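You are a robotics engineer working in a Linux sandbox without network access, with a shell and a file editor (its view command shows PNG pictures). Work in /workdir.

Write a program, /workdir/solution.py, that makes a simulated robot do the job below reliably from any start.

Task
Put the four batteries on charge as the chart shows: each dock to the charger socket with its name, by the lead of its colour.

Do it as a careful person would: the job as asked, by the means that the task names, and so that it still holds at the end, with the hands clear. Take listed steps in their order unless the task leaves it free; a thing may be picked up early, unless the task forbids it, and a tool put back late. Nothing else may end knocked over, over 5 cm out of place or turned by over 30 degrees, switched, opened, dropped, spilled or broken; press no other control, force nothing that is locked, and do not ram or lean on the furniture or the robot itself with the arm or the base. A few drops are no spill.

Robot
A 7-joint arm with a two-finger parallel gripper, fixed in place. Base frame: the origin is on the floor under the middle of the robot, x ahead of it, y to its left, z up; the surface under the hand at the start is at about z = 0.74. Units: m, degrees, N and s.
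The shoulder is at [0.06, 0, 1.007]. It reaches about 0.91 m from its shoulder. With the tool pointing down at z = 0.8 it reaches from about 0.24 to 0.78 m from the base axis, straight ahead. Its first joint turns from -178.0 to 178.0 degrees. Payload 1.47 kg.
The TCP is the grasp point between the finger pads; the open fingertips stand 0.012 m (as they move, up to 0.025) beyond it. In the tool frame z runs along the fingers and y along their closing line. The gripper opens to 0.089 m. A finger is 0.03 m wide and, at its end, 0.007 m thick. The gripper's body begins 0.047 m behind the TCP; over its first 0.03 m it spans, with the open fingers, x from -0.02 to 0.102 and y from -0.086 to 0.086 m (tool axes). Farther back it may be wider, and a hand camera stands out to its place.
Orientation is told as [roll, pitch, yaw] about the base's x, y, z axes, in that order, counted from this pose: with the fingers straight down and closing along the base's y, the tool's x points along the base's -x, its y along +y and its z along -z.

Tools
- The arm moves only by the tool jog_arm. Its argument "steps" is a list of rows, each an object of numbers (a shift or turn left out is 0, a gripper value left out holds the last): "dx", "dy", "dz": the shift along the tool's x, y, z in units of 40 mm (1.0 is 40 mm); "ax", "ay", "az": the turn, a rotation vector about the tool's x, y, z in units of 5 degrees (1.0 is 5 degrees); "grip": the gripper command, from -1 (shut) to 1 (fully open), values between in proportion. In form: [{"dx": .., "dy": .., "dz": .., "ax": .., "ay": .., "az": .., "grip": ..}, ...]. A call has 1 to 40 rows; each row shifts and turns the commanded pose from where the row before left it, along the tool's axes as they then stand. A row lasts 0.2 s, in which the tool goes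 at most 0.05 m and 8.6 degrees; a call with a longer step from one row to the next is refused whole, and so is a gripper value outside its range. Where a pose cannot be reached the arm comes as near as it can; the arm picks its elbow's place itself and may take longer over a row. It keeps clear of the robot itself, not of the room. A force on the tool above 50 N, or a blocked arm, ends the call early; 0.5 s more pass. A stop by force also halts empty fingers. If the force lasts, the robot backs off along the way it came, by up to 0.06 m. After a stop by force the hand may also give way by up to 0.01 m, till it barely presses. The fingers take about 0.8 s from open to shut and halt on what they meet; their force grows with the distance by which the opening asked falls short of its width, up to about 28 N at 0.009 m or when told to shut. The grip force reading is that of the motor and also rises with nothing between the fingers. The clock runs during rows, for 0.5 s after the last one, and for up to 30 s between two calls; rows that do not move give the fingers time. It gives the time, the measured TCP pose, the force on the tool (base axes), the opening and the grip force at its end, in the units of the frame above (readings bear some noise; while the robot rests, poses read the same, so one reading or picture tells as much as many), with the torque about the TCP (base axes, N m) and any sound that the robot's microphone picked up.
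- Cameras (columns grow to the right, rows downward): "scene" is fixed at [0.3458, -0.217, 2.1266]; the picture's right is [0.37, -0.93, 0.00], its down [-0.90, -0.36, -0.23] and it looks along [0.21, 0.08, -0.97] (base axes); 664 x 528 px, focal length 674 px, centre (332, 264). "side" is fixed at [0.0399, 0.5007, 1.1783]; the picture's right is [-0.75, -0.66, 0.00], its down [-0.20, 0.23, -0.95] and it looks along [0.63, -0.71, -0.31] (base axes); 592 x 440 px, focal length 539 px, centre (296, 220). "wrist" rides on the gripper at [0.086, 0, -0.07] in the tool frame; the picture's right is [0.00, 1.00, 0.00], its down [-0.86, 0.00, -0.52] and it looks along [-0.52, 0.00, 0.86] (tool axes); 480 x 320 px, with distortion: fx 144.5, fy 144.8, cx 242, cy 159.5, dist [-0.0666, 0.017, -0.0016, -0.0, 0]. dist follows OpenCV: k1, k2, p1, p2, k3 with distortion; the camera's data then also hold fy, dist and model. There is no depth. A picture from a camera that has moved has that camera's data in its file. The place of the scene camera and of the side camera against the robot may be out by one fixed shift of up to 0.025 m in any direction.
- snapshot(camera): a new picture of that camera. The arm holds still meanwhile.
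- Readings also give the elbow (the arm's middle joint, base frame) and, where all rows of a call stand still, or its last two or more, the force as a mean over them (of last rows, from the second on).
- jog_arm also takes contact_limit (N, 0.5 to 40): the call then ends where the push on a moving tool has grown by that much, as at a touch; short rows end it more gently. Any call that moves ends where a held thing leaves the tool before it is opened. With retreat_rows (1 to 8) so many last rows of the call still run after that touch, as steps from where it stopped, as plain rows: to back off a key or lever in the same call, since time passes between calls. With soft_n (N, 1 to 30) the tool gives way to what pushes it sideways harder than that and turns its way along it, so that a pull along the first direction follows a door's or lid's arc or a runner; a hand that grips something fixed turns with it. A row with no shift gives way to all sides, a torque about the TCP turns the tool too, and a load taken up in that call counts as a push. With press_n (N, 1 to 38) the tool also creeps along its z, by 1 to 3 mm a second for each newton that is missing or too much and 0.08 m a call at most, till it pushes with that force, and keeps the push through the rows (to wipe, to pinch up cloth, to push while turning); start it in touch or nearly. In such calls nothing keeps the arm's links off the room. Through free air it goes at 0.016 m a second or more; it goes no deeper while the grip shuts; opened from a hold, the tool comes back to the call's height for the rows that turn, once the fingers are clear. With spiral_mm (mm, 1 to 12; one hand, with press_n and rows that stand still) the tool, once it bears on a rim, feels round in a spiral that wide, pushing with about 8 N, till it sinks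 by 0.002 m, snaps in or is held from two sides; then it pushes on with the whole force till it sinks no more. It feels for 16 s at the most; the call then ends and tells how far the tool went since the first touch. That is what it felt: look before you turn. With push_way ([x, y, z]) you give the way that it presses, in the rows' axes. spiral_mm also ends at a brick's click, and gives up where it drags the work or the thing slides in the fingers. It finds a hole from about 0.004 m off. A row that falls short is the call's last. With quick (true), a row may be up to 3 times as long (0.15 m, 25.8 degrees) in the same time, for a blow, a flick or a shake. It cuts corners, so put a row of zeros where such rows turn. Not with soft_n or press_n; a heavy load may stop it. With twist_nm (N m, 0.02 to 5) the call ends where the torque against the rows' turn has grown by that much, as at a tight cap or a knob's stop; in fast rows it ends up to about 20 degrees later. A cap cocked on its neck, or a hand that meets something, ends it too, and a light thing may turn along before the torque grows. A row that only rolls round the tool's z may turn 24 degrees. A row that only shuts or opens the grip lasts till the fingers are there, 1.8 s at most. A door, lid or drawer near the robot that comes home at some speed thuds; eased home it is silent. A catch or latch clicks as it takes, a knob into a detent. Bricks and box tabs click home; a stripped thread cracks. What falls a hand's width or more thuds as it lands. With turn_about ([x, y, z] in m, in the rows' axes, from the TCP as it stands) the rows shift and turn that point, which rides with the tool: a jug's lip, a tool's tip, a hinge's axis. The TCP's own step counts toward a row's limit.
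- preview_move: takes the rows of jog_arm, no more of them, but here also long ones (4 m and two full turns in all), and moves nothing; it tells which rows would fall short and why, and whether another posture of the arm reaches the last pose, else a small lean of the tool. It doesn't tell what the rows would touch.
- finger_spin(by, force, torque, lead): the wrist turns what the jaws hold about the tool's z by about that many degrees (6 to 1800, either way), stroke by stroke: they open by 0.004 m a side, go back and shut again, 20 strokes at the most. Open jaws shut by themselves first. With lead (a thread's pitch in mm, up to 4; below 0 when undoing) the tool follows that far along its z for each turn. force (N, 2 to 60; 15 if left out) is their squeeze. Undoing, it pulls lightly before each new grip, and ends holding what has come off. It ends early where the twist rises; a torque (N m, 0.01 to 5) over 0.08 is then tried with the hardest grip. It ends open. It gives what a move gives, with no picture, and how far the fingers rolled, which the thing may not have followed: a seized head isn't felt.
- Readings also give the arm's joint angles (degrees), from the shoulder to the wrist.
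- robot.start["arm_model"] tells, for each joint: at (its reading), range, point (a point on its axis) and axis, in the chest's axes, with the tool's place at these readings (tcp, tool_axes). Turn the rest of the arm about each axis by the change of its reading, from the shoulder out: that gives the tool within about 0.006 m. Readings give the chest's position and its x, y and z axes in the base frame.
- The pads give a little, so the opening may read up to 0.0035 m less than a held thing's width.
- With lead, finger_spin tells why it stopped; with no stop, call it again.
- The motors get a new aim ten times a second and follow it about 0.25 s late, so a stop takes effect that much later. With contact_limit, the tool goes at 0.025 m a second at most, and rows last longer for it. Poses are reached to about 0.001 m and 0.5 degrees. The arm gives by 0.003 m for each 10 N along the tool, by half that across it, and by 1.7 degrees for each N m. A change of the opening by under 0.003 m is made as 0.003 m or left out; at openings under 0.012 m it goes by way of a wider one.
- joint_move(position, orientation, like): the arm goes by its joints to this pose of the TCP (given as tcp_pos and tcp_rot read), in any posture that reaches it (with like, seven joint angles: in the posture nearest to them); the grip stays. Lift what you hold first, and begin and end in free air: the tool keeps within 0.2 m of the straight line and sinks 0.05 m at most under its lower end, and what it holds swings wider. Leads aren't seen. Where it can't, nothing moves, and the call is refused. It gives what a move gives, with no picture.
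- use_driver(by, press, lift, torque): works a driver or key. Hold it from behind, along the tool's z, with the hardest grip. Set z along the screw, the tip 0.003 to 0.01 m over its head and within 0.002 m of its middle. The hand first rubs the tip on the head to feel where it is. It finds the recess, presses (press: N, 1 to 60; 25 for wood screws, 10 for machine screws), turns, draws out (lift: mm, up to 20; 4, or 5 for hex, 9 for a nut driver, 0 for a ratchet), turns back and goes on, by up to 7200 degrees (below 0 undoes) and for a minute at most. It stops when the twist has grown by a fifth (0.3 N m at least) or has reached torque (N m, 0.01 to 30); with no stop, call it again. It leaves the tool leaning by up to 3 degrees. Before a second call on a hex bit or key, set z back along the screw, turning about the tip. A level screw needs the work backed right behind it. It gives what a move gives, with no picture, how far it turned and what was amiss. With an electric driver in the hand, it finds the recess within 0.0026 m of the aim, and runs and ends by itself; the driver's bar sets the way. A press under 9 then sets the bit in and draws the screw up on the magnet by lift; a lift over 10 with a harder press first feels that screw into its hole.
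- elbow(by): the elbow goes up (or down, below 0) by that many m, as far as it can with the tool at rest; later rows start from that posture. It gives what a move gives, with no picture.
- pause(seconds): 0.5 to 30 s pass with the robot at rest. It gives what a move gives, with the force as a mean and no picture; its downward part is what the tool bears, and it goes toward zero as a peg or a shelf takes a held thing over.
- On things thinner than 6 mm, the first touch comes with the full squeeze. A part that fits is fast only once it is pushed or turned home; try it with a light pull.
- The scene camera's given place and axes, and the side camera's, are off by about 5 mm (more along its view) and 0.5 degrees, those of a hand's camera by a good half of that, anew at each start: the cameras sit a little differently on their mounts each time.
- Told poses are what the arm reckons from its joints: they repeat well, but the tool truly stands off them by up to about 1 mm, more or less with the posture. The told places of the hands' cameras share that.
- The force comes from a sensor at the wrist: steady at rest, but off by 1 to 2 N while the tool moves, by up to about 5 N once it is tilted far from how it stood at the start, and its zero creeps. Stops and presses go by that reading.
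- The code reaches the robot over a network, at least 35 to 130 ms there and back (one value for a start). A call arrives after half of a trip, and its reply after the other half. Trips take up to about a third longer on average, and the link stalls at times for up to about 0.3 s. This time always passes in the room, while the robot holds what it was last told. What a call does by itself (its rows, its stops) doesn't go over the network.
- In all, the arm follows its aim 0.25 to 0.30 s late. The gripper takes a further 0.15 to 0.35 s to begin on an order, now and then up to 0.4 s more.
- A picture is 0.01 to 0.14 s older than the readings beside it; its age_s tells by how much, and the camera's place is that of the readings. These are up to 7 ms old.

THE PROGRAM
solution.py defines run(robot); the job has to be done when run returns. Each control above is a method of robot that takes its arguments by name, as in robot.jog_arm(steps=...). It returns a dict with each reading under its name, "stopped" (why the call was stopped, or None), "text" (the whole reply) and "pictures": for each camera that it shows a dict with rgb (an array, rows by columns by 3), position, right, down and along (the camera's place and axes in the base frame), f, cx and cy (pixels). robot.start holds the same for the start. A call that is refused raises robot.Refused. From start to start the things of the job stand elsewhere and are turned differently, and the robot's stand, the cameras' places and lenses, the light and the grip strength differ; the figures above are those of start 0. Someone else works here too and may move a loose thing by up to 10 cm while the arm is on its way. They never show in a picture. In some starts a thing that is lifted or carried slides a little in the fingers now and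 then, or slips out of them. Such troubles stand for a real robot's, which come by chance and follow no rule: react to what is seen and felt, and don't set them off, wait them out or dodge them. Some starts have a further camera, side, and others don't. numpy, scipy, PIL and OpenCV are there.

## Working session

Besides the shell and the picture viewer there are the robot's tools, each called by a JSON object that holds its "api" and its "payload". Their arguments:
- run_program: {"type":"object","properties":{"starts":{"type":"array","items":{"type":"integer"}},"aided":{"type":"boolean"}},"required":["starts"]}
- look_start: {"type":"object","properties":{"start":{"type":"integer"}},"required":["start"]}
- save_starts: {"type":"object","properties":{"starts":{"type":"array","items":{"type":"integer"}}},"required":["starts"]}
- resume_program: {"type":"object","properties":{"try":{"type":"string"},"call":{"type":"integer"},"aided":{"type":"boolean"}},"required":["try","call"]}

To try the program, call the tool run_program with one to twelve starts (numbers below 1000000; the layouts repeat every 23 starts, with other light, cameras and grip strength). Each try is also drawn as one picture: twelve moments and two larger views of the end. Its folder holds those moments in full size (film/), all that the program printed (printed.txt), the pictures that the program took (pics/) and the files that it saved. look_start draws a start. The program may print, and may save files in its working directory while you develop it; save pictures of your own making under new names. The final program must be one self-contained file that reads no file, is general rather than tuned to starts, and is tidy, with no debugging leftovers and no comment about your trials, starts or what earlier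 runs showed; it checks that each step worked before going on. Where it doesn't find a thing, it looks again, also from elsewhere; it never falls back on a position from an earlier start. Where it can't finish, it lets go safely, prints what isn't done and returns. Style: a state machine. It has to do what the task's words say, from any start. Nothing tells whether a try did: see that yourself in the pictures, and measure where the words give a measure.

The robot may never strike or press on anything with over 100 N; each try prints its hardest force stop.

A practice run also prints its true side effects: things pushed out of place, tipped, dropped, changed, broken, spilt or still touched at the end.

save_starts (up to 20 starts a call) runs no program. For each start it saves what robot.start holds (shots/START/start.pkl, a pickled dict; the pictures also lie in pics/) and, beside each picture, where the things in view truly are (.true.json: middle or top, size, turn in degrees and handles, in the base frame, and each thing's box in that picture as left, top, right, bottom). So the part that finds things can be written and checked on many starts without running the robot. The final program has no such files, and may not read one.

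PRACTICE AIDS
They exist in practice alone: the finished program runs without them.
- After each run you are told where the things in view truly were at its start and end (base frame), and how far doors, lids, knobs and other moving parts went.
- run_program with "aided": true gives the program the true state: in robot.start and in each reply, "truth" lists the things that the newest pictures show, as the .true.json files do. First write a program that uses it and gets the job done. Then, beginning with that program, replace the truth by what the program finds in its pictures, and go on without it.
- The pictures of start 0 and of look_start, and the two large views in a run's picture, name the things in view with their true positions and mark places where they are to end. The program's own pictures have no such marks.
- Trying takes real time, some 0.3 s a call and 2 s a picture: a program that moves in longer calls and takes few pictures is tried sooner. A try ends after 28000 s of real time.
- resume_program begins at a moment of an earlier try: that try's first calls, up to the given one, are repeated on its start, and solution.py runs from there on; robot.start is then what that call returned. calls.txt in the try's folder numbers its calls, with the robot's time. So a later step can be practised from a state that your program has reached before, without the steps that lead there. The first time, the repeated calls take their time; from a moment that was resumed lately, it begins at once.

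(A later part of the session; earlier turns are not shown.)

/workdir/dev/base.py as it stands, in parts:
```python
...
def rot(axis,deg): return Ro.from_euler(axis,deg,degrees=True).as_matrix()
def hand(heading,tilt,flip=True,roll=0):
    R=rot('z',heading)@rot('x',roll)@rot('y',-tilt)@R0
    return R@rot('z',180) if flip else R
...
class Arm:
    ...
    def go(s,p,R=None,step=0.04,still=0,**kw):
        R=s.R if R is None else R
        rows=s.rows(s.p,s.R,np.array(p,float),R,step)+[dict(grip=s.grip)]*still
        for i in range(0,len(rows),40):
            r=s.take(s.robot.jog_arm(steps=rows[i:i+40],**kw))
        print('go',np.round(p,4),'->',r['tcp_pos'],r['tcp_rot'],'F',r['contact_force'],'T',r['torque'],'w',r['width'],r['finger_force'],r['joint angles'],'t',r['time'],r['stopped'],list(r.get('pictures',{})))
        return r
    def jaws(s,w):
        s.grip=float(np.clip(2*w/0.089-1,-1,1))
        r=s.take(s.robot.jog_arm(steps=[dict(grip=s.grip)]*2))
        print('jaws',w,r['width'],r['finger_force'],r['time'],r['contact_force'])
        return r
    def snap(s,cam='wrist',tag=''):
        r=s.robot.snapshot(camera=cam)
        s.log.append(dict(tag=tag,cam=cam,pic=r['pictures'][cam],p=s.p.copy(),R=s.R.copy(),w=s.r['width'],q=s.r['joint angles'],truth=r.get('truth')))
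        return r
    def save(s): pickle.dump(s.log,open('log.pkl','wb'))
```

{"api": "resume_program", "payload": {"try": "runs/004_start0", "call": 39, "aided": true}}

```text
start 0: the program ran to its end; ended at 49 s after 4 calls; force stops 0; side effects: field start lead b is still touched; picture: runs/005_start0/film.png
truly, at the start (base frame, m): red lead middle [0.501, -0.184, 0.743]; red plug middle [0.589, -0.12, 0.746], turned -70.0 degrees; red plug middle [0.608, -0.177, 0.746], turned -70.0 degrees; blue lead middle [0.497, 0.078, 0.744]; blue plug middle [0.596, 0.126, 0.746], turned -75.0 degrees; blue plug middle [0.599, 0.074, 0.747], turned -75.0 degrees; yellow lead middle [0.467, -0.249, 0.744]; yellow plug middle [0.57, -0.218, 0.747], turned -87.0 degrees; yellow plug middle [0.572, -0.277, 0.746], turned -90.0 degrees; green lead middle [0.538, 0.016, 0.743]; green plug middle [0.645, 0.008, 0.746], turned -110.0 degrees; green plug middle [0.624, -0.048, 0.746], turned -110.0 degrees; orange t-shirt middle [0.557, 0.274, 0.777], its own corners (two of the hem, then the upper outer ends) [[0.577, 0.219, 0.743], [0.54, 0.273, 0.741], [0.574, 0.367, 0.741], [0.607, 0.295, 0.741]], the middle of its top edge [0.574, 0.313, 0.793], 17% lying open
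truly, at the end (base frame, m): red lead middle [0.501, -0.184, 0.743]; red plug middle [0.589, -0.12, 0.746], turned -70.0 degrees; red plug middle [0.608, -0.177, 0.746], turned -70.0 degrees; blue lead middle [0.498, 0.074, 0.743]; blue plug middle [0.596, 0.126, 0.746], turned -75.0 degrees; blue plug middle [0.599, 0.072, 0.746], turned -70.0 degrees; yellow lead middle [0.467, -0.249, 0.744]; yellow plug middle [0.57, -0.218, 0.747], turned -87.0 degrees; yellow plug middle [0.572, -0.277, 0.746], turned -90.0 degrees; green lead middle [0.583, -0.105, 0.753]; green plug middle [0.648, 0.004, 0.746], turned -54.0 degrees; green plug middle [0.701, -0.15, 0.777], turned -90.0 degrees; orange t-shirt middle [0.557, 0.274, 0.777], its own corners (two of the hem, then the upper outer ends) [[0.577, 0.219, 0.743], [0.54, 0.273, 0.741], [0.574, 0.367, 0.741], [0.607, 0.295, 0.741]], the middle of its top edge [0.574, 0.313, 0.793], 17% lying open
time: 40.8
tcp_pos: [0.6805, -0.1498, 0.7977]
tcp_rot: [-0.1, 20.0, 179.9]
contact_force: [0.0, -0.7, -0.8]
mean force: [0.07, -0.76, -0.75]
torque: [0.12, -0.04, 0.05]
width: 0.0129
finger_force: 27.7
joint angles: [-21.3, 34.3, 7.5, 106.5, 3.5, 20.1, -18.7]
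elbow: [0.2561, -0.0691, 1.2198]
joints allow a turn about the tool's z of: [230.0, -200.0]
chest position: [-0.0001, 0.0, 1.007]
chest axes: [[1.0, 0.0, 0.0], [0.0, 1.0, 0.0], [0.0, 0.0, 1.0]]
time: 46.6
tcp_pos: [0.6919, -0.1502, 0.8015]
tcp_rot: [0.8, 16.7, -179.9]
contact_force: [1.1, -0.8, -1.5]
mean force: [-8.14, -0.8, 2.7]
torque: [0.06, 0.04, 0.02]
width: 0.0129
finger_force: 27.8
joint angles: [-18.2, 36.3, 4.8, 100.4, 1.3, 27.0, -15.7]
elbow: [0.2659, -0.0629, 1.2119]
joints allow a turn about the tool's z of: [220.0, -190.0]
the tool went since the first touch: [0.0097, 0.0, 0.0032]
chest position: [0.0, 0.0, 1.007]
chest axes: [[1.0, 0.0, 0.0], [0.0, 1.0, 0.0], [0.0, 0.0, 1.0]]
heard: snap
stopped in row 10: it sank and bears again, or is held from two sides; the commanded pose is now the measured one
   TRUE [([0.648, 0.004, 0.746], -54.0, 90), ([0.701, -0.15, 0.777], -90.0, 87)]
time: 49.3
tcp_pos: [0.6928, -0.1502, 0.8012]
tcp_rot: [0.6, 15.5, -179.9]
contact_force: [-25.1, 3.3, 10.1]
mean force: [-22.56, 2.3, 8.86]
torque: [0.14, 0.26, 0.07]
width: 0.0129
finger_force: 28.4
joint angles: [-18.0, 37.1, 4.6, 98.7, 1.1, 29.2, -15.6]
elbow: [0.2691, -0.0641, 1.209]
joints allow a turn about the tool's z of: [220.0, -190.0]
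chest position: [-0.0008, -0.0002, 1.007]
chest axes: [[1.0, 0.0, 0.0008], [0.0, 1.0, -0.0001], [-0.0008, 0.0001, 1.0]]
   TRUE [([0.648, 0.004, 0.746], -54.0, 90), ([0.701, -0.15, 0.777], -90.0, 87)]
```

```bash
cd /workdir; cat > dev/e4.py <<'E'
def run(robot):
    a=Arm(robot)
    T=[t for t in robot.start['truth'] if 'plug' in t['name']]
    yc=np.mean([t['centre'][1] for t in T])
    p=a.p.copy(); p[1]=np.clip(p[1],-0.1,0.1); p[0]=0.42; p[2]=1.03
    q7=robot.start['joint angles'][6]
    a.go(p,a.R@rot('z',-np.sign(q7)*90))
    a.go([0.50,0,0.96],hand(0,25),still=1); a.snap(tag='first')
    for dx,dy,z,h,t in [(-0.16,0,0.87,0,32),(-0.13,0.10,0.86,-25,20),(-0.13,-0.10,0.86,25,20)]:
        a.go([0.715+dx,yc+dy,z],hand(h,t),still=1); a.snap(tag='open')
    a.jaws(0.03)
    for dx,dy,z,h,t in [(-0.12,-0.12,0.81,0,20),(-0.12,0,0.80,0,25),(-0.12,0.12,0.81,0,20),(-0.20,0,0.88,0,12)]:
        a.go([0.715+dx,yc+dy,z],hand(h,t),still=1); a.snap(tag='narrow')
    for t in [t for t in T if t['centre'][1]>yc-0.15 and t['centre'][1]<yc+0.16][::2]:
        h=t['yaw']+90; c=np.array(t['centre'])-rot('z',h)[:,0]*0.05; c[2]=0.805
        a.go(c,hand(h,20),still=1); a.snap(tag='above')
    a.go([0.55,yc,0.88],hand(0,20))
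    a.snap('scene')
    a.save()
E
cat dev/base.py dev/e4.py > solution.py
```

```text
(no output)
```

{"api": "run_program", "payload": {"starts": [0,1,2,3,4,5,6,7,8,9,10,11], "aided": true}}

```text
start 0: the program ran to its end; ended at 29 s after 26 calls; force stops 0; side effects: none; picture: runs/006_start0/film.png
truly, at the start (base frame, m): red lead middle [0.501, -0.184, 0.743]; red plug middle [0.589, -0.12, 0.746], turned -70.0 degrees; red plug middle [0.608, -0.177, 0.746], turned -70.0 degrees; blue lead middle [0.497, 0.078, 0.744]; blue plug middle [0.596, 0.126, 0.746], turned -75.0 degrees; blue plug middle [0.599, 0.074, 0.747], turned -75.0 degrees; yellow lead middle [0.467, -0.249, 0.744]; yellow plug middle [0.57, -0.218, 0.747], turned -87.0 degrees; yellow plug middle [0.572, -0.277, 0.746], turned -90.0 degrees; green lead middle [0.538, 0.016, 0.743]; green plug middle [0.645, 0.008, 0.746], turned -110.0 degrees; green plug middle [0.624, -0.048, 0.746], turned -110.0 degrees; orange t-shirt middle [0.557, 0.274, 0.777], its own corners (two of the hem, then the upper outer ends) [[0.577, 0.219, 0.743], [0.54, 0.273, 0.741], [0.574, 0.367, 0.741], [0.607, 0.295, 0.741]], the middle of its top edge [0.574, 0.313, 0.793], 17% lying open
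truly, at the end (base frame, m): red lead middle [0.501, -0.184, 0.743]; red plug middle [0.589, -0.12, 0.746], turned -70.0 degrees; red plug middle [0.608, -0.177, 0.746], turned -70.0 degrees; blue lead middle [0.497, 0.078, 0.744]; blue plug middle [0.596, 0.126, 0.746], turned -75.0 degrees; blue plug middle [0.599, 0.074, 0.747], turned -75.0 degrees; yellow lead middle [0.467, -0.249, 0.744]; yellow plug middle [0.57, -0.218, 0.747], turned -87.0 degrees; yellow plug middle [0.572, -0.277, 0.746], turned -90.0 degrees; green lead middle [0.538, 0.016, 0.743]; green plug middle [0.645, 0.008, 0.746], turned -110.0 degrees; green plug middle [0.624, -0.048, 0.746], turned -110.0 degrees; orange t-shirt middle [0.557, 0.274, 0.777], its own corners (two of the hem, then the upper outer ends) [[0.577, 0.219, 0.743], [0.54, 0.273, 0.741], [0.574, 0.367, 0.741], [0.607, 0.295, 0.741]], the middle of its top edge [0.574, 0.313, 0.793], 17% lying open
1 1.03 ] -> [0.4199, 0.031, 1.0295] [-0.2, 0.0, -89.9] F [-0.1, -0.4, 0.1] T [0.06, -0.01, 0.0] w 0.0888 0.1 [60.1, -33.8, -43.5, 127.8, -22.9, 79.2, -63.6] t 3.2 None []
go [0.5  0.   0.96] -> [0.4998, -0.0011, 0.9598] [-0.1, 25.0, -180.0] F [0.2, -0.8, -0.7] T [0.13, -0.02, 0.07] w 0.0888 0.1 [32.9, -23.7, -33.4, 147.0, -25.1, 29.9, 18.1] t 6.8 None []
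go [ 0.555 -0.079  0.87 ] -> [0.5544, -0.0793, 0.8708] [0.2, 32.1, -180.0] F [0.2, -1.0, -1.2] T [0.15, -0.08, 0.09] w 0.0888 0.0 [105.6, -6.4, -115.0, 146.7, 7.7, -1.0, -18.8] t 8.8 None []
go [0.585 0.021 0.86 ] -> [0.5852, 0.0221, 0.8602] [-0.1, 20.2, 155.0] F [0.2, -0.5, -0.6] T [0.07, -0.02, 0.04] w 0.0888 0.0 [145.6, -13.0, -141.3, 128.6, -38.6, 28.1, 59.7] t 10.5 None []
go [ 0.585 -0.179  0.86 ] -> [0.5849, -0.1793, 0.86] [-0.3, 19.8, -155.1] F [0.2, -0.4, -0.8] T [0.1, -0.01, 0.03] w 0.0888 0.0 [100.3, -30.7, -120.1, 119.7, -20.3, 32.4, -35.4] t 13.0 None []
jaws 0.03 0.03 0.0 14.9 [-0.3, -0.6, -0.6]
go [ 0.595 -0.199  0.81 ] -> [0.5956, -0.1991, 0.8101] [0.0, 20.1, -179.9] F [0.1, -0.8, -0.5] T [0.12, -0.01, 0.05] w 0.03 0.1 [118.0, -29.9, -140.7, 121.2, -27.7, 18.7, -4.5] t 16.4 None []
go [ 0.595 -0.079  0.8  ] -> [0.5947, -0.0795, 0.8003] [-0.1, 24.8, 180.0] F [-0.3, -0.7, -0.6] T [0.11, -0.1, 0.06] w 0.03 0.1 [139.9, -22.9, -153.9, 132.0, -34.5, 4.2, 16.1] t 18.2 None []
go [0.595 0.041 0.81 ] -> [0.5953, 0.0413, 0.8091] [0.1, 20.1, 179.7] F [0.2, -0.6, -0.7] T [0.1, -0.01, 0.04] w 0.03 0.0 [147.9, -22.4, -146.1, 128.4, -44.2, 16.8, 38.7] t 19.8 None []
go [ 0.515 -0.079  0.88 ] -> [0.5155, -0.0797, 0.8793] [-0.1, 12.2, -180.0] F [-0.3, -0.3, -0.2] T [0.06, -0.04, 0.01] w 0.03 0.1 [107.9, 2.8, -118.4, 137.9, 8.9, 31.7, -17.4] t 21.6 None []
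go [ 0.542  -0.1371  0.805 ] -> [0.5421, -0.1376, 0.8057] [0.1, 19.6, -159.7] F [0.0, -1.1, -0.4] T [0.18, -0.01, 0.06] w 0.03 0.0 [108.7, -23.1, -129.7, 135.0, -13.3, 16.0, -33.4] t 23.3 None []
go [0.5507 0.0611 0.805 ] -> [0.5505, 0.0621, 0.806] [-0.2, 20.4, -165.2] F [-0.2, -0.8, -0.7] T [0.14, -0.06, 0.04] w 0.03 0.1 [150.7, -15.3, -147.8, 139.9, -22.7, 7.8, 7.8] t 25.1 None []
go [0.598  0.0251 0.805 ] -> [0.5987, 0.0244, 0.8051] [0.1, 19.9, 160.1] F [0.2, -0.1, -0.7] T [0.01, -0.01, 0.01] w 0.03 0.0 [157.3, -21.6, -155.0, 126.0, -47.0, 21.4, 61.5] t 26.9 None []
go [ 0.55  -0.079  0.88 ] -> [0.5495, -0.0789, 0.8798] [0.1, 20.0, -180.0] F [0.0, -0.9, -1.2] T [0.15, -0.04, 0.06] w 0.03 0.1 [101.0, -4.7, -111.2, 138.2, -2.2, 20.4, -9.1] t 28.6 None []

start 1: the program ran to its end; ended at 27 s after 24 calls; force stops 0; side effects: none; picture: runs/006_start1/film.png
truly, at the start (base frame, m): red lead middle [0.472, -0.035, 0.743]; red plug middle [0.578, -0.018, 0.746], turned -97.0 degrees; red plug middle [0.57, -0.078, 0.746], turned -97.0 degrees; blue lead middle [0.481, 0.178, 0.743]; blue plug middle [0.57, 0.238, 0.746], turned -72.0 degrees; blue plug middle [0.588, 0.181, 0.746], turned -72.0 degrees; yellow lead middle [0.525, -0.199, 0.743]; yellow plug middle [0.631, -0.182, 0.746], turned -97.0 degrees; yellow plug middle [0.623, -0.242, 0.746], turned -97.0 degrees; green lead middle [0.503, 0.087, 0.743]; green plug middle [0.609, 0.104, 0.746], turned -97.0 degrees; green plug middle [0.601, 0.044, 0.746], turned -97.0 degrees
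truly, at the end (base frame, m): red lead middle [0.472, -0.035, 0.743]; red plug middle [0.578, -0.018, 0.746], turned -97.0 degrees; red plug middle [0.57, -0.078, 0.746], turned -97.0 degrees; blue lead middle [0.481, 0.178, 0.743]; blue plug middle [0.57, 0.238, 0.746], turned -72.0 degrees; blue plug middle [0.588, 0.181, 0.746], turned -72.0 degrees; yellow lead middle [0.525, -0.199, 0.743]; yellow plug middle [0.631, -0.182, 0.746], turned -97.0 degrees; yellow plug middle [0.623, -0.242, 0.746], turned -97.0 degrees; green lead middle [0.503, 0.087, 0.743]; green plug middle [0.609, 0.104, 0.746], turned -97.0 degrees; green plug middle [0.601, 0.044, 0.746], turned -97.0 degrees; orange t-shirt middle [0.557, 0.374, 0.777], its own corners (two of the hem, then the upper outer ends) [[0.577, 0.319, 0.743], [0.54, 0.373, 0.741], [0.574, 0.467, 0.741], [0.607, 0.395, 0.741]], the middle of its top edge [0.574, 0.413, 0.793], 17% lying open
go [ 0.42 -0.1   1.03] -> [0.4199, -0.1001, 1.0299] [0.0, 0.0, 90.2] F [0.2, -0.1, 0.2] T [0.03, 0.03, 0.0] w 0.0888 0.1 [-21.8, -20.5, 5.4, 126.9, 2.0, 73.4, 72.4] t 3.2 None []
go [0.5  0.   0.96] -> [0.5, -0.0009, 0.9609] [0.0, 25.1, 179.9] F [-0.5, -0.5, 0.6] T [0.08, -0.04, 0.06] w 0.0888 0.0 [1.1, -20.2, -1.3, 147.8, -0.8, 27.2, 0.6] t 6.9 None []
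go [0.555  0.0059 0.87  ] -> [0.5549, 0.0061, 0.8695] [-0.1, 31.9, 179.9] F [0.0, -0.3, 0.7] T [0.06, 0.04, 0.04] w 0.0888 0.0 [-0.1, 2.1, -0.3, 148.2, -6.6, -2.2, 6.3] t 8.4 None []
go [0.585  0.1059 0.86  ] -> [0.5855, 0.1066, 0.8599] [0.2, 19.9, 155.1] F [-0.5, -0.1, 0.2] T [0.04, -0.07, 0.04] w 0.0888 0.1 [18.6, 12.5, -4.7, 125.5, -24.6, 28.8, 59.5] t 10.4 None []
go [ 0.585  -0.0941  0.86  ] -> [0.5848, -0.0949, 0.8593] [-0.1, 20.2, -155.3] F [0.2, -0.3, 0.5] T [0.05, 0.05, 0.03] w 0.0888 0.0 [-22.1, 12.0, 9.6, 126.9, 23.1, 27.0, -57.0] t 12.9 None []
jaws 0.03 0.03 0.1 14.9 [0.0, -0.4, 0.2]
go [ 0.595  -0.1141  0.81  ] -> [0.5948, -0.1141, 0.8099] [-0.1, 20.1, -179.7] F [-0.5, -0.3, 0.5] T [0.06, -0.04, 0.04] w 0.03 0.1 [-9.6, 19.3, -1.8, 128.3, 20.1, 13.5, -30.3] t 16.5 None []
go [0.595  0.0059 0.8   ] -> [0.5951, 0.0058, 0.7994] [0.0, 24.7, 179.9] F [-0.1, -0.2, 0.3] T [0.04, -0.01, 0.02] w 0.03 0.0 [9.6, 19.3, -6.4, 134.9, 16.8, 1.3, -12.5] t 18.3 None []
go [0.595  0.1259 0.81  ] -> [0.5946, 0.1262, 0.8105] [0.2, 20.2, 179.9] F [0.1, 0.3, 0.2] T [-0.04, 0.02, -0.01] w 0.03 0.1 [37.5, 21.2, -22.5, 128.2, 7.7, 12.9, 10.6] t 20.0 None []
go [0.515  0.0059 0.88  ] -> [0.5157, 0.0048, 0.88] [0.0, 12.0, -180.0] F [-0.1, -0.2, 0.2] T [0.03, 0.0, 0.02] w 0.03 0.0 [30.5, -3.1, -30.0, 139.5, -3.2, 31.2, 3.0] t 22.0 None []
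go [ 0.5284 -0.0119  0.805 ] -> [0.5283, -0.0115, 0.8041] [-0.1, 20.1, 173.0] F [-0.2, -0.2, 0.4] T [0.04, -0.02, 0.03] w 0.03 0.1 [27.2, 10.3, -25.6, 145.7, 12.5, 5.3, -2.6] t 23.3 None []
go [0.5594 0.1101 0.805 ] -> [0.5592, 0.1097, 0.8059] [0.0, 20.1, 173.0] F [0.5, -0.3, 0.4] T [0.04, 0.08, 0.02] w 0.03 0.0 [46.9, 17.7, -31.8, 136.0, 5.0, 10.5, 20.1] t 25.0 None []
go [0.55   0.0059 0.88  ] -> [0.5501, 0.006, 0.8794] [-0.1, 19.8, -180.0] F [-0.5, -0.3, 0.7] T [0.05, -0.04, 0.02] w 0.03 0.1 [36.4, 0.9, -35.6, 139.4, 0.9, 20.1, 0.1] t 26.6 None []

start 2: the program ran to its end; ended at 29 s after 26 calls; force stops 0; side effects: none; picture: runs/006_start2/film.png
truly, at the start (base frame, m): red lead middle [0.5, -0.128, 0.743]; red plug middle [0.606, -0.115, 0.747], turned -102.0 degrees; red plug middle [0.597, -0.174, 0.746], turned -100.0 degrees; blue lead middle [0.532, 0.113, 0.743]; blue plug middle [0.639, 0.119, 0.746], turned -103.0 degrees; blue plug middle [0.625, 0.06, 0.746], turned -103.0 degrees; yellow lead middle [0.565, -0.28, 0.743]; yellow plug middle [0.673, -0.271, 0.746], turned -102.0 degrees; yellow plug middle [0.661, -0.33, 0.746], turned -102.0 degrees; green lead middle [0.569, -0.065, 0.744]; green plug middle [0.642, 0.016, 0.746], turned -58.0 degrees; green plug middle [0.671, -0.036, 0.746], turned -57.0 degrees; orange t-shirt middle [0.557, 0.274, 0.777], its own corners (two of the hem, then the upper outer ends) [[0.577, 0.219, 0.743], [0.54, 0.273, 0.741], [0.574, 0.367, 0.741], [0.607, 0.295, 0.741]], the middle of its top edge [0.574, 0.313, 0.793], 17% lying open
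truly, at the end (base frame, m): red lead middle [0.5, -0.128, 0.743]; red plug middle [0.606, -0.115, 0.747], turned -102.0 degrees; red plug middle [0.597, -0.174, 0.746], turned -100.0 degrees; blue lead middle [0.532, 0.113, 0.743]; blue plug middle [0.639, 0.119, 0.746], turned -103.0 degrees; blue plug middle [0.625, 0.06, 0.746], turned -103.0 degrees; yellow lead middle [0.565, -0.28, 0.743]; yellow plug middle [0.673, -0.271, 0.746], turned -102.0 degrees; yellow plug middle [0.661, -0.33, 0.746], turned -102.0 degrees; green lead middle [0.569, -0.065, 0.744]; green plug middle [0.642, 0.016, 0.746], turned -58.0 degrees; green plug middle [0.671, -0.036, 0.746], turned -57.0 degrees; orange t-shirt middle [0.557, 0.274, 0.777], its own corners (two of the hem, then the upper outer ends) [[0.577, 0.219, 0.743], [0.54, 0.273, 0.741], [0.574, 0.367, 0.741], [0.607, 0.295, 0.741]], the middle of its top edge [0.574, 0.313, 0.793], 17% lying open
go [0.42 0.1  1.03] -> [0.4198, 0.1002, 1.0298] [0.1, 0.0, -89.9] F [-0.1, -0.2, 0.2] T [0.03, -0.01, 0.01] w 0.0888 0.1 [19.5, -20.5, -3.4, 127.0, -1.3, 73.4, -73.4] t 3.2 None []
go [0.5  0.   0.96] -> [0.4996, 0.0003, 0.9591] [0.3, 24.7, -179.9] F [-0.1, -0.1, 0.3] T [0.01, 0.0, 0.02] w 0.0888 0.1 [-3.2, -19.9, 3.3, 147.7, 1.7, 27.5, -1.1] t 6.9 None []
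go [ 0.555  -0.0914  0.87  ] -> [0.5554, -0.092, 0.8705] [-0.2, 32.0, -180.0] F [0.2, -0.1, 0.2] T [0.0, 0.04, 0.02] w 0.0888 0.1 [7.0, 3.9, -12.2, 141.5, 53.1, 4.6, -56.9] t 8.6 None []
go [0.585  0.0086 0.86  ] -> [0.5851, 0.0094, 0.8605] [0.0, 20.1, 155.1] F [0.1, -0.4, 0.1] T [0.05, 0.02, 0.03] w 0.0888 0.1 [44.2, 12.8, -41.4, 131.0, -3.8, 21.8, 33.0] t 10.4 None []
go [ 0.585  -0.1914  0.86  ] -> [0.584, -0.1921, 0.8592] [-0.2, 20.1, -155.4] F [-0.1, 0.0, 0.1] T [-0.01, 0.0, 0.01] w 0.0888 0.2 [-6.0, 18.1, -18.8, 117.6, 36.0, 36.8, -75.5] t 13.0 None []
jaws 0.03 0.0304 0.1 14.9 [-0.1, -0.1, 0.0]
go [ 0.595  -0.2114  0.81  ] -> [0.5951, -0.2113, 0.8103] [0.1, 20.0, 179.9] F [-0.2, 0.2, 0.0] T [-0.04, -0.03, 0.0] w 0.0304 0.1 [-1.6, 25.4, -20.6, 118.8, 41.1, 23.0, -55.0] t 16.6 None []
go [ 0.595  -0.0914  0.8   ] -> [0.5947, -0.0906, 0.7995] [0.3, 25.1, -179.6] F [0.1, -0.2, -0.1] T [0.02, 0.01, 0.03] w 0.0304 0.1 [8.1, 21.2, -13.2, 129.4, 52.0, 7.6, -53.9] t 18.2 None []
go [0.595  0.0286 0.81  ] -> [0.5952, 0.0277, 0.8111] [0.0, 20.1, 179.8] F [-0.2, -0.3, 0.1] T [0.03, -0.01, 0.02] w 0.0304 0.1 [35.6, 20.6, -29.6, 130.2, 30.7, 13.3, -19.3] t 19.8 None []
go [ 0.515  -0.0914  0.88  ] -> [0.5154, -0.0919, 0.8795] [-0.1, 11.9, 180.0] F [-0.1, 0.2, -0.1] T [-0.03, -0.02, 0.0] w 0.0304 0.0 [34.1, -1.2, -46.3, 137.3, 3.3, 31.9, -14.8] t 21.4 None []
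go [ 0.5571 -0.1046  0.805 ] -> [0.5571, -0.1047, 0.805] [-0.5, 19.9, 167.9] F [0.0, 0.0, 0.2] T [-0.01, 0.01, 0.01] w 0.0304 0.1 [24.3, 17.9, -32.0, 135.4, 38.5, 11.8, -29.3] t 22.9 None []
go [0.5763 0.0712 0.805 ] -> [0.5763, 0.0718, 0.8036] [0.3, 20.2, 167.0] F [-0.1, -0.1, 0.1] T [0.01, -0.01, 0.01] w 0.0304 0.0 [58.0, 24.9, -45.0, 132.3, 29.5, 13.7, 3.8] t 24.8 None []
go [ 0.6291 -0.0632  0.805 ] -> [0.6292, -0.0635, 0.8056] [-0.2, 20.1, -147.0] F [-0.2, 0.1, 0.5] T [-0.04, -0.01, 0.0] w 0.0304 0.0 [5.9, 26.0, -15.2, 116.0, 42.4, 29.8, -75.7] t 27.3 None []
go [ 0.55   -0.0914  0.88  ] -> [0.5498, -0.0901, 0.88] [0.2, 20.3, -179.8] F [0.1, -0.2, 0.1] T [0.03, 0.02, 0.02] w 0.0304 0.1 [22.0, 2.4, -32.5, 137.6, 13.5, 20.8, -22.3] t 29.0 None []

start 3: the program ran to its end; ended at 30 s after 26 calls; force stops 0; side effects: none; picture: runs/006_start3/film.png
truly, at the start (base frame, m): red lead middle [0.482, -0.25, 0.743]; red plug middle [0.574, -0.194, 0.746], turned -75.0 degrees; red plug middle [0.59, -0.252, 0.746], turned -75.0 degrees; blue lead middle [0.554, 0.031, 0.743]; blue plug middle [0.652, 0.076, 0.746], turned -82.0 degrees; blue plug middle [0.661, 0.017, 0.746], turned -82.0 degrees; yellow lead middle [0.465, -0.35, 0.743]; yellow plug middle [0.557, -0.295, 0.746], turned -75.0 degrees; yellow plug middle [0.572, -0.353, 0.746], turned -75.0 degrees; green lead middle [0.561, -0.14, 0.743]; green plug middle [0.669, -0.133, 0.746], turned -102.0 degrees; green plug middle [0.656, -0.191, 0.746], turned -102.0 degrees
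truly, at the end (base frame, m): red lead middle [0.482, -0.25, 0.743]; red plug middle [0.574, -0.194, 0.746], turned -75.0 degrees; red plug middle [0.59, -0.252, 0.746], turned -75.0 degrees; blue lead middle [0.554, 0.031, 0.743]; blue plug middle [0.652, 0.076, 0.746], turned -82.0 degrees; blue plug middle [0.661, 0.017, 0.746], turned -82.0 degrees; yellow lead middle [0.465, -0.35, 0.743]; yellow plug middle [0.557, -0.295, 0.746], turned -75.0 degrees; yellow plug middle [0.572, -0.353, 0.746], turned -75.0 degrees; green lead middle [0.561, -0.14, 0.743]; green plug middle [0.669, -0.133, 0.746], turned -102.0 degrees; green plug middle [0.656, -0.191, 0.746], turned -102.0 degrees; orange t-shirt middle [0.557, 0.224, 0.777], its own corners (two of the hem, then the upper outer ends) [[0.577, 0.169, 0.743], [0.54, 0.223, 0.741], [0.574, 0.317, 0.741], [0.607, 0.245, 0.741]], the middle of its top edge [0.574, 0.263, 0.793], 17% lying open
0.1   1.03] -> [0.42, -0.0996, 1.0309] [0.1, 0.3, 90.2] F [0.1, 0.0, 0.0] T [0.0, 0.02, 0.0] w 0.0888 0.1 [0.2, -21.1, -13.2, 126.8, -5.2, 73.8, 79.1] t 3.2 None []
go [0.5  0.   0.96] -> [0.5006, -0.0006, 0.9601] [-0.4, 25.1, 179.5] F [0.2, 0.1, 0.3] T [-0.02, 0.05, -0.01] w 0.0888 0.1 [21.0, -21.4, -21.6, 147.5, -15.3, 28.0, 11.5] t 6.9 None []
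go [ 0.555  -0.1656  0.87  ] -> [0.5554, -0.1651, 0.87] [0.0, 32.0, -179.9] F [0.5, 0.3, -0.2] T [-0.04, 0.04, -0.02] w 0.0888 0.0 [42.0, 13.7, -59.4, 134.1, 72.0, 19.8, -78.8] t 9.3 None []
go [ 0.585  -0.0656  0.86  ] -> [0.5848, -0.0652, 0.8604] [0.0, 20.2, 154.9] F [0.1, 0.1, 0.2] T [-0.02, 0.02, -0.01] w 0.0888 0.1 [66.6, 33.4, -72.7, 127.8, 49.5, 30.3, -13.8] t 11.2 None []
go [ 0.585  -0.2656  0.86  ] -> [0.5854, -0.2666, 0.8593] [-0.1, 19.7, -154.8] F [0.2, 0.0, 0.4] T [-0.02, 0.06, 0.0] w 0.0888 0.2 [10.5, 33.1, -49.2, 105.8, 54.5, 53.3, -91.7] t 13.8 None []
jaws 0.03 0.0304 0.1 15.8 [0.3, 0.3, 0.4]
go [ 0.595  -0.2856  0.81  ] -> [0.5948, -0.286, 0.81] [-0.3, 20.3, 179.8] F [0.3, 0.0, 0.4] T [-0.01, 0.05, 0.0] w 0.0304 0.0 [11.8, 39.9, -47.6, 107.8, 64.3, 41.0, -73.6] t 17.5 None []
go [ 0.595  -0.1656  0.8   ] -> [0.5952, -0.1649, 0.8001] [0.4, 24.7, -179.8] F [0.3, 0.2, 0.5] T [-0.03, 0.07, -0.01] w 0.0304 0.0 [27.8, 31.8, -45.2, 121.9, 73.9, 26.0, -74.3] t 19.3 None []
go [ 0.595  -0.0456  0.81  ] -> [0.5949, -0.0458, 0.8103] [0.0, 20.2, 179.8] F [0.3, 0.2, 0.4] T [-0.03, 0.07, -0.01] w 0.0304 0.1 [48.0, 29.2, -51.1, 126.5, 60.1, 23.9, -48.9] t 21.1 None []
go [ 0.515  -0.1656  0.88  ] -> [0.5152, -0.1663, 0.8798] [0.0, 11.9, -179.9] F [0.5, 0.1, 0.1] T [-0.01, 0.06, 0.01] w 0.0304 0.0 [56.6, 16.0, -79.2, 131.0, 32.8, 39.0, -45.3] t 23.1 None []
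go [ 0.5257 -0.2069  0.805 ] -> [0.5259, -0.2069, 0.8051] [-0.4, 20.2, -165.0] F [0.3, 0.1, 0.6] T [-0.02, 0.07, 0.01] w 0.0304 0.1 [20.3, 24.0, -47.7, 127.8, 61.8, 34.4, -89.7] t 24.8 None []
go [ 0.5087 -0.3079  0.805 ] -> [0.5085, -0.3082, 0.8047] [0.0, 20.0, -164.9] F [0.3, 0.2, 0.3] T [-0.05, 0.06, -0.01] w 0.0304 0.1 [6.0, 31.7, -48.0, 117.9, 62.2, 44.1, -98.3] t 26.4 None []
go [ 0.6071 -0.1806  0.805 ] -> [0.6082, -0.1808, 0.8046] [0.1, 20.2, 167.9] F [-0.1, -0.2, 0.1] T [0.02, 0.01, 0.01] w 0.0304 0.0 [31.3, 37.9, -51.3, 117.0, 64.0, 30.3, -51.0] t 28.4 None []
go [ 0.55   -0.1656  0.88  ] -> [0.5501, -0.1647, 0.8806] [0.1, 19.8, 180.0] F [0.2, 0.2, 0.3] T [-0.02, 0.06, -0.01] w 0.0304 0.0 [49.1, 17.1, -69.8, 129.9, 44.3, 31.8, -52.9] t 29.9 None []

start 4: the program ran to its end; ended at 29 s after 26 calls; force stops 0; side effects: none; picture: runs/006_start4/film.png
truly, at the start (base frame, m): red lead middle [0.53, -0.089, 0.743]; red plug middle [0.637, -0.099, 0.746], turned -112.0 degrees; red plug middle [0.615, -0.155, 0.746], turned -112.0 degrees; blue lead middle [0.439, 0.096, 0.743]; blue plug middle [0.543, 0.123, 0.746], turned -92.0 degrees; blue plug middle [0.541, 0.063, 0.746], turned -92.0 degrees; yellow lead middle [0.534, -0.35, 0.743]; yellow plug middle [0.617, -0.292, 0.746], turned -62.0 degrees; yellow plug middle [0.645, -0.344, 0.746], turned -62.0 degrees; green lead middle [0.562, 0.021, 0.747]; green plug middle [0.672, 0.03, 0.746], turned -107.0 degrees; green plug middle [0.654, -0.028, 0.746], turned -107.0 degrees; orange t-shirt middle [0.557, 0.274, 0.777], its own corners (two of the hem, then the upper outer ends) [[0.577, 0.219, 0.743], [0.54, 0.273, 0.741], [0.575, 0.366, 0.741], [0.607, 0.295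, 0.741]], the middle of its top edge [0.574, 0.313, 0.793], 17% lying open
truly, at the end (base frame, m): red lead middle [0.53, -0.089, 0.743]; red plug middle [0.637, -0.099, 0.746], turned -112.0 degrees; red plug middle [0.615, -0.155, 0.746], turned -112.0 degrees; blue lead middle [0.439, 0.096, 0.743]; blue plug middle [0.543, 0.123, 0.746], turned -92.0 degrees; blue plug middle [0.541, 0.063, 0.746], turned -92.0 degrees; yellow lead middle [0.534, -0.35, 0.743]; yellow plug middle [0.617, -0.292, 0.746], turned -62.0 degrees; yellow plug middle [0.645, -0.344, 0.746], turned -62.0 degrees; green lead middle [0.562, 0.021, 0.747]; green plug middle [0.672, 0.03, 0.746], turned -107.0 degrees; green plug middle [0.654, -0.028, 0.746], turned -107.0 degrees; orange t-shirt middle [0.557, 0.274, 0.777], its own corners (two of the hem, then the upper outer ends) [[0.577, 0.219, 0.743], [0.54, 0.273, 0.741], [0.575, 0.366, 0.741], [0.607, 0.295, 0.741]], the middle of its top edge [0.574, 0.313, 0.793], 17% lying open
.42 0.1  1.03] -> [0.4205, 0.1002, 1.0293] [-0.1, -0.1, -89.9] F [-0.1, -0.2, 0.1] T [0.03, -0.01, 0.0] w 0.0888 0.1 [19.4, -20.2, -3.3, 126.8, -1.3, 73.4, -73.4] t 3.2 None []
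go [0.5  0.   0.96] -> [0.5001, 0.0, 0.9608] [-0.1, 25.3, -179.9] F [-0.4, 0.3, 0.0] T [-0.05, -0.04, -0.03] w 0.0888 0.0 [-3.0, -20.3, 3.0, 148.0, 2.6, 26.9, -2.1] t 6.8 None []
go [ 0.555  -0.0878  0.87  ] -> [0.5545, -0.0881, 0.8694] [0.0, 31.7, -180.0] F [-0.4, 0.2, 0.3] T [-0.03, -0.03, -0.03] w 0.0888 0.1 [5.8, 3.8, -10.6, 142.0, 51.0, 4.0, -54.6] t 8.4 None []
go [0.585  0.0123 0.86  ] -> [0.5845, 0.0129, 0.8603] [0.0, 20.2, 154.8] F [-0.5, -0.1, 0.1] T [0.0, -0.06, 0.01] w 0.0888 0.0 [43.0, 12.5, -39.8, 131.1, -5.7, 21.7, 35.2] t 10.2 None []
go [ 0.585  -0.1878  0.86  ] -> [0.586, -0.1888, 0.8599] [0.0, 20.0, -155.0] F [-0.1, 0.0, 0.0] T [-0.01, -0.01, -0.01] w 0.0888 0.0 [-6.9, 17.9, -17.3, 117.7, 34.9, 36.5, -74.6] t 12.6 None []
jaws 0.03 0.0304 0.1 14.6 [0.1, 0.1, 0.0]
go [ 0.595  -0.2078  0.81  ] -> [0.5953, -0.2075, 0.8093] [-0.3, 20.0, 179.9] F [-0.4, 0.1, -0.2] T [-0.01, -0.07, -0.02] w 0.0304 0.0 [-2.8, 25.1, -18.9, 119.1, 40.4, 22.7, -54.4] t 16.4 None []
go [ 0.595  -0.0878  0.8   ] -> [0.594, -0.0874, 0.8] [0.1, 25.1, -179.8] F [-0.6, 0.2, 0.1] T [-0.03, -0.07, -0.01] w 0.0304 0.0 [4.7, 20.6, -9.4, 130.2, 48.6, 6.4, -51.0] t 18.0 None []
go [0.595  0.0322 0.81  ] -> [0.5952, 0.0318, 0.81] [0.2, 19.9, 179.9] F [-0.3, 0.2, 0.0] T [-0.03, -0.05, -0.02] w 0.0304 0.1 [36.2, 20.9, -29.8, 130.1, 29.9, 13.5, -18.1] t 19.6 None []
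go [ 0.515  -0.0878  0.88  ] -> [0.5152, -0.0885, 0.8795] [-0.1, 12.1, 179.9] F [-0.2, -0.1, -0.2] T [0.0, -0.04, -0.01] w 0.0304 0.1 [34.5, -1.6, -46.2, 137.7, 2.6, 31.6, -13.8] t 21.6 None []
go [ 0.5906 -0.0803  0.805 ] -> [0.5908, -0.0793, 0.8051] [-0.1, 19.8, 158.1] F [-0.5, -0.2, 0.2] T [0.02, -0.06, 0.0] w 0.0304 0.1 [32.5, 24.1, -37.2, 129.4, 30.3, 14.1, -6.4] t 23.4 None []
go [0.491  0.0647 0.805 ] -> [0.4906, 0.0647, 0.8045] [0.1, 20.1, 177.8] F [-0.3, 0.1, 0.1] T [-0.03, -0.06, -0.02] w 0.0304 0.2 [65.5, 7.7, -53.0, 152.2, 9.8, 3.8, 6.3] t 25.4 None []
go [ 0.6062 -0.0134  0.805 ] -> [0.6075, -0.0135, 0.8052] [0.0, 19.7, 163.2] F [-0.4, 0.2, 0.0] T [-0.03, -0.06, -0.01] w 0.0304 0.1 [38.6, 25.7, -36.8, 126.9, 28.1, 15.3, -2.2] t 27.0 None []
go [ 0.55   -0.0878  0.88  ] -> [0.5491, -0.0868, 0.8794] [0.1, 20.2, -179.7] F [-0.4, -0.1, 0.2] T [0.02, -0.07, -0.01] w 0.0304 0.1 [33.2, 2.7, -43.3, 137.8, 14.7, 20.9, -22.9] t 28.5 None []

start 5: the program ran to its end; ended at 29 s after 24 calls; force stops 0; side effects: none; picture: runs/006_start5/film.png
truly, at the start (base frame, m): red lead middle [0.515, -0.11, 0.744]; red plug middle [0.621, -0.125, 0.746], turned -116.0 degrees; red plug middle [0.597, -0.18, 0.746], turned -113.0 degrees; blue lead middle [0.544, 0.103, 0.743]; blue plug middle [0.646, 0.138, 0.746], turned -87.0 degrees; blue plug middle [0.649, 0.078, 0.746], turned -87.0 degrees; yellow lead middle [0.532, -0.281, 0.743]; yellow plug middle [0.632, -0.24, 0.746], turned -84.0 degrees; yellow plug middle [0.638, -0.3, 0.746], turned -84.0 degrees; green lead middle [0.484, -0.096, 0.744]; green plug middle [0.559, -0.018, 0.747], turned -59.0 degrees; green plug middle [0.588, -0.07, 0.747], turned -61.0 degrees
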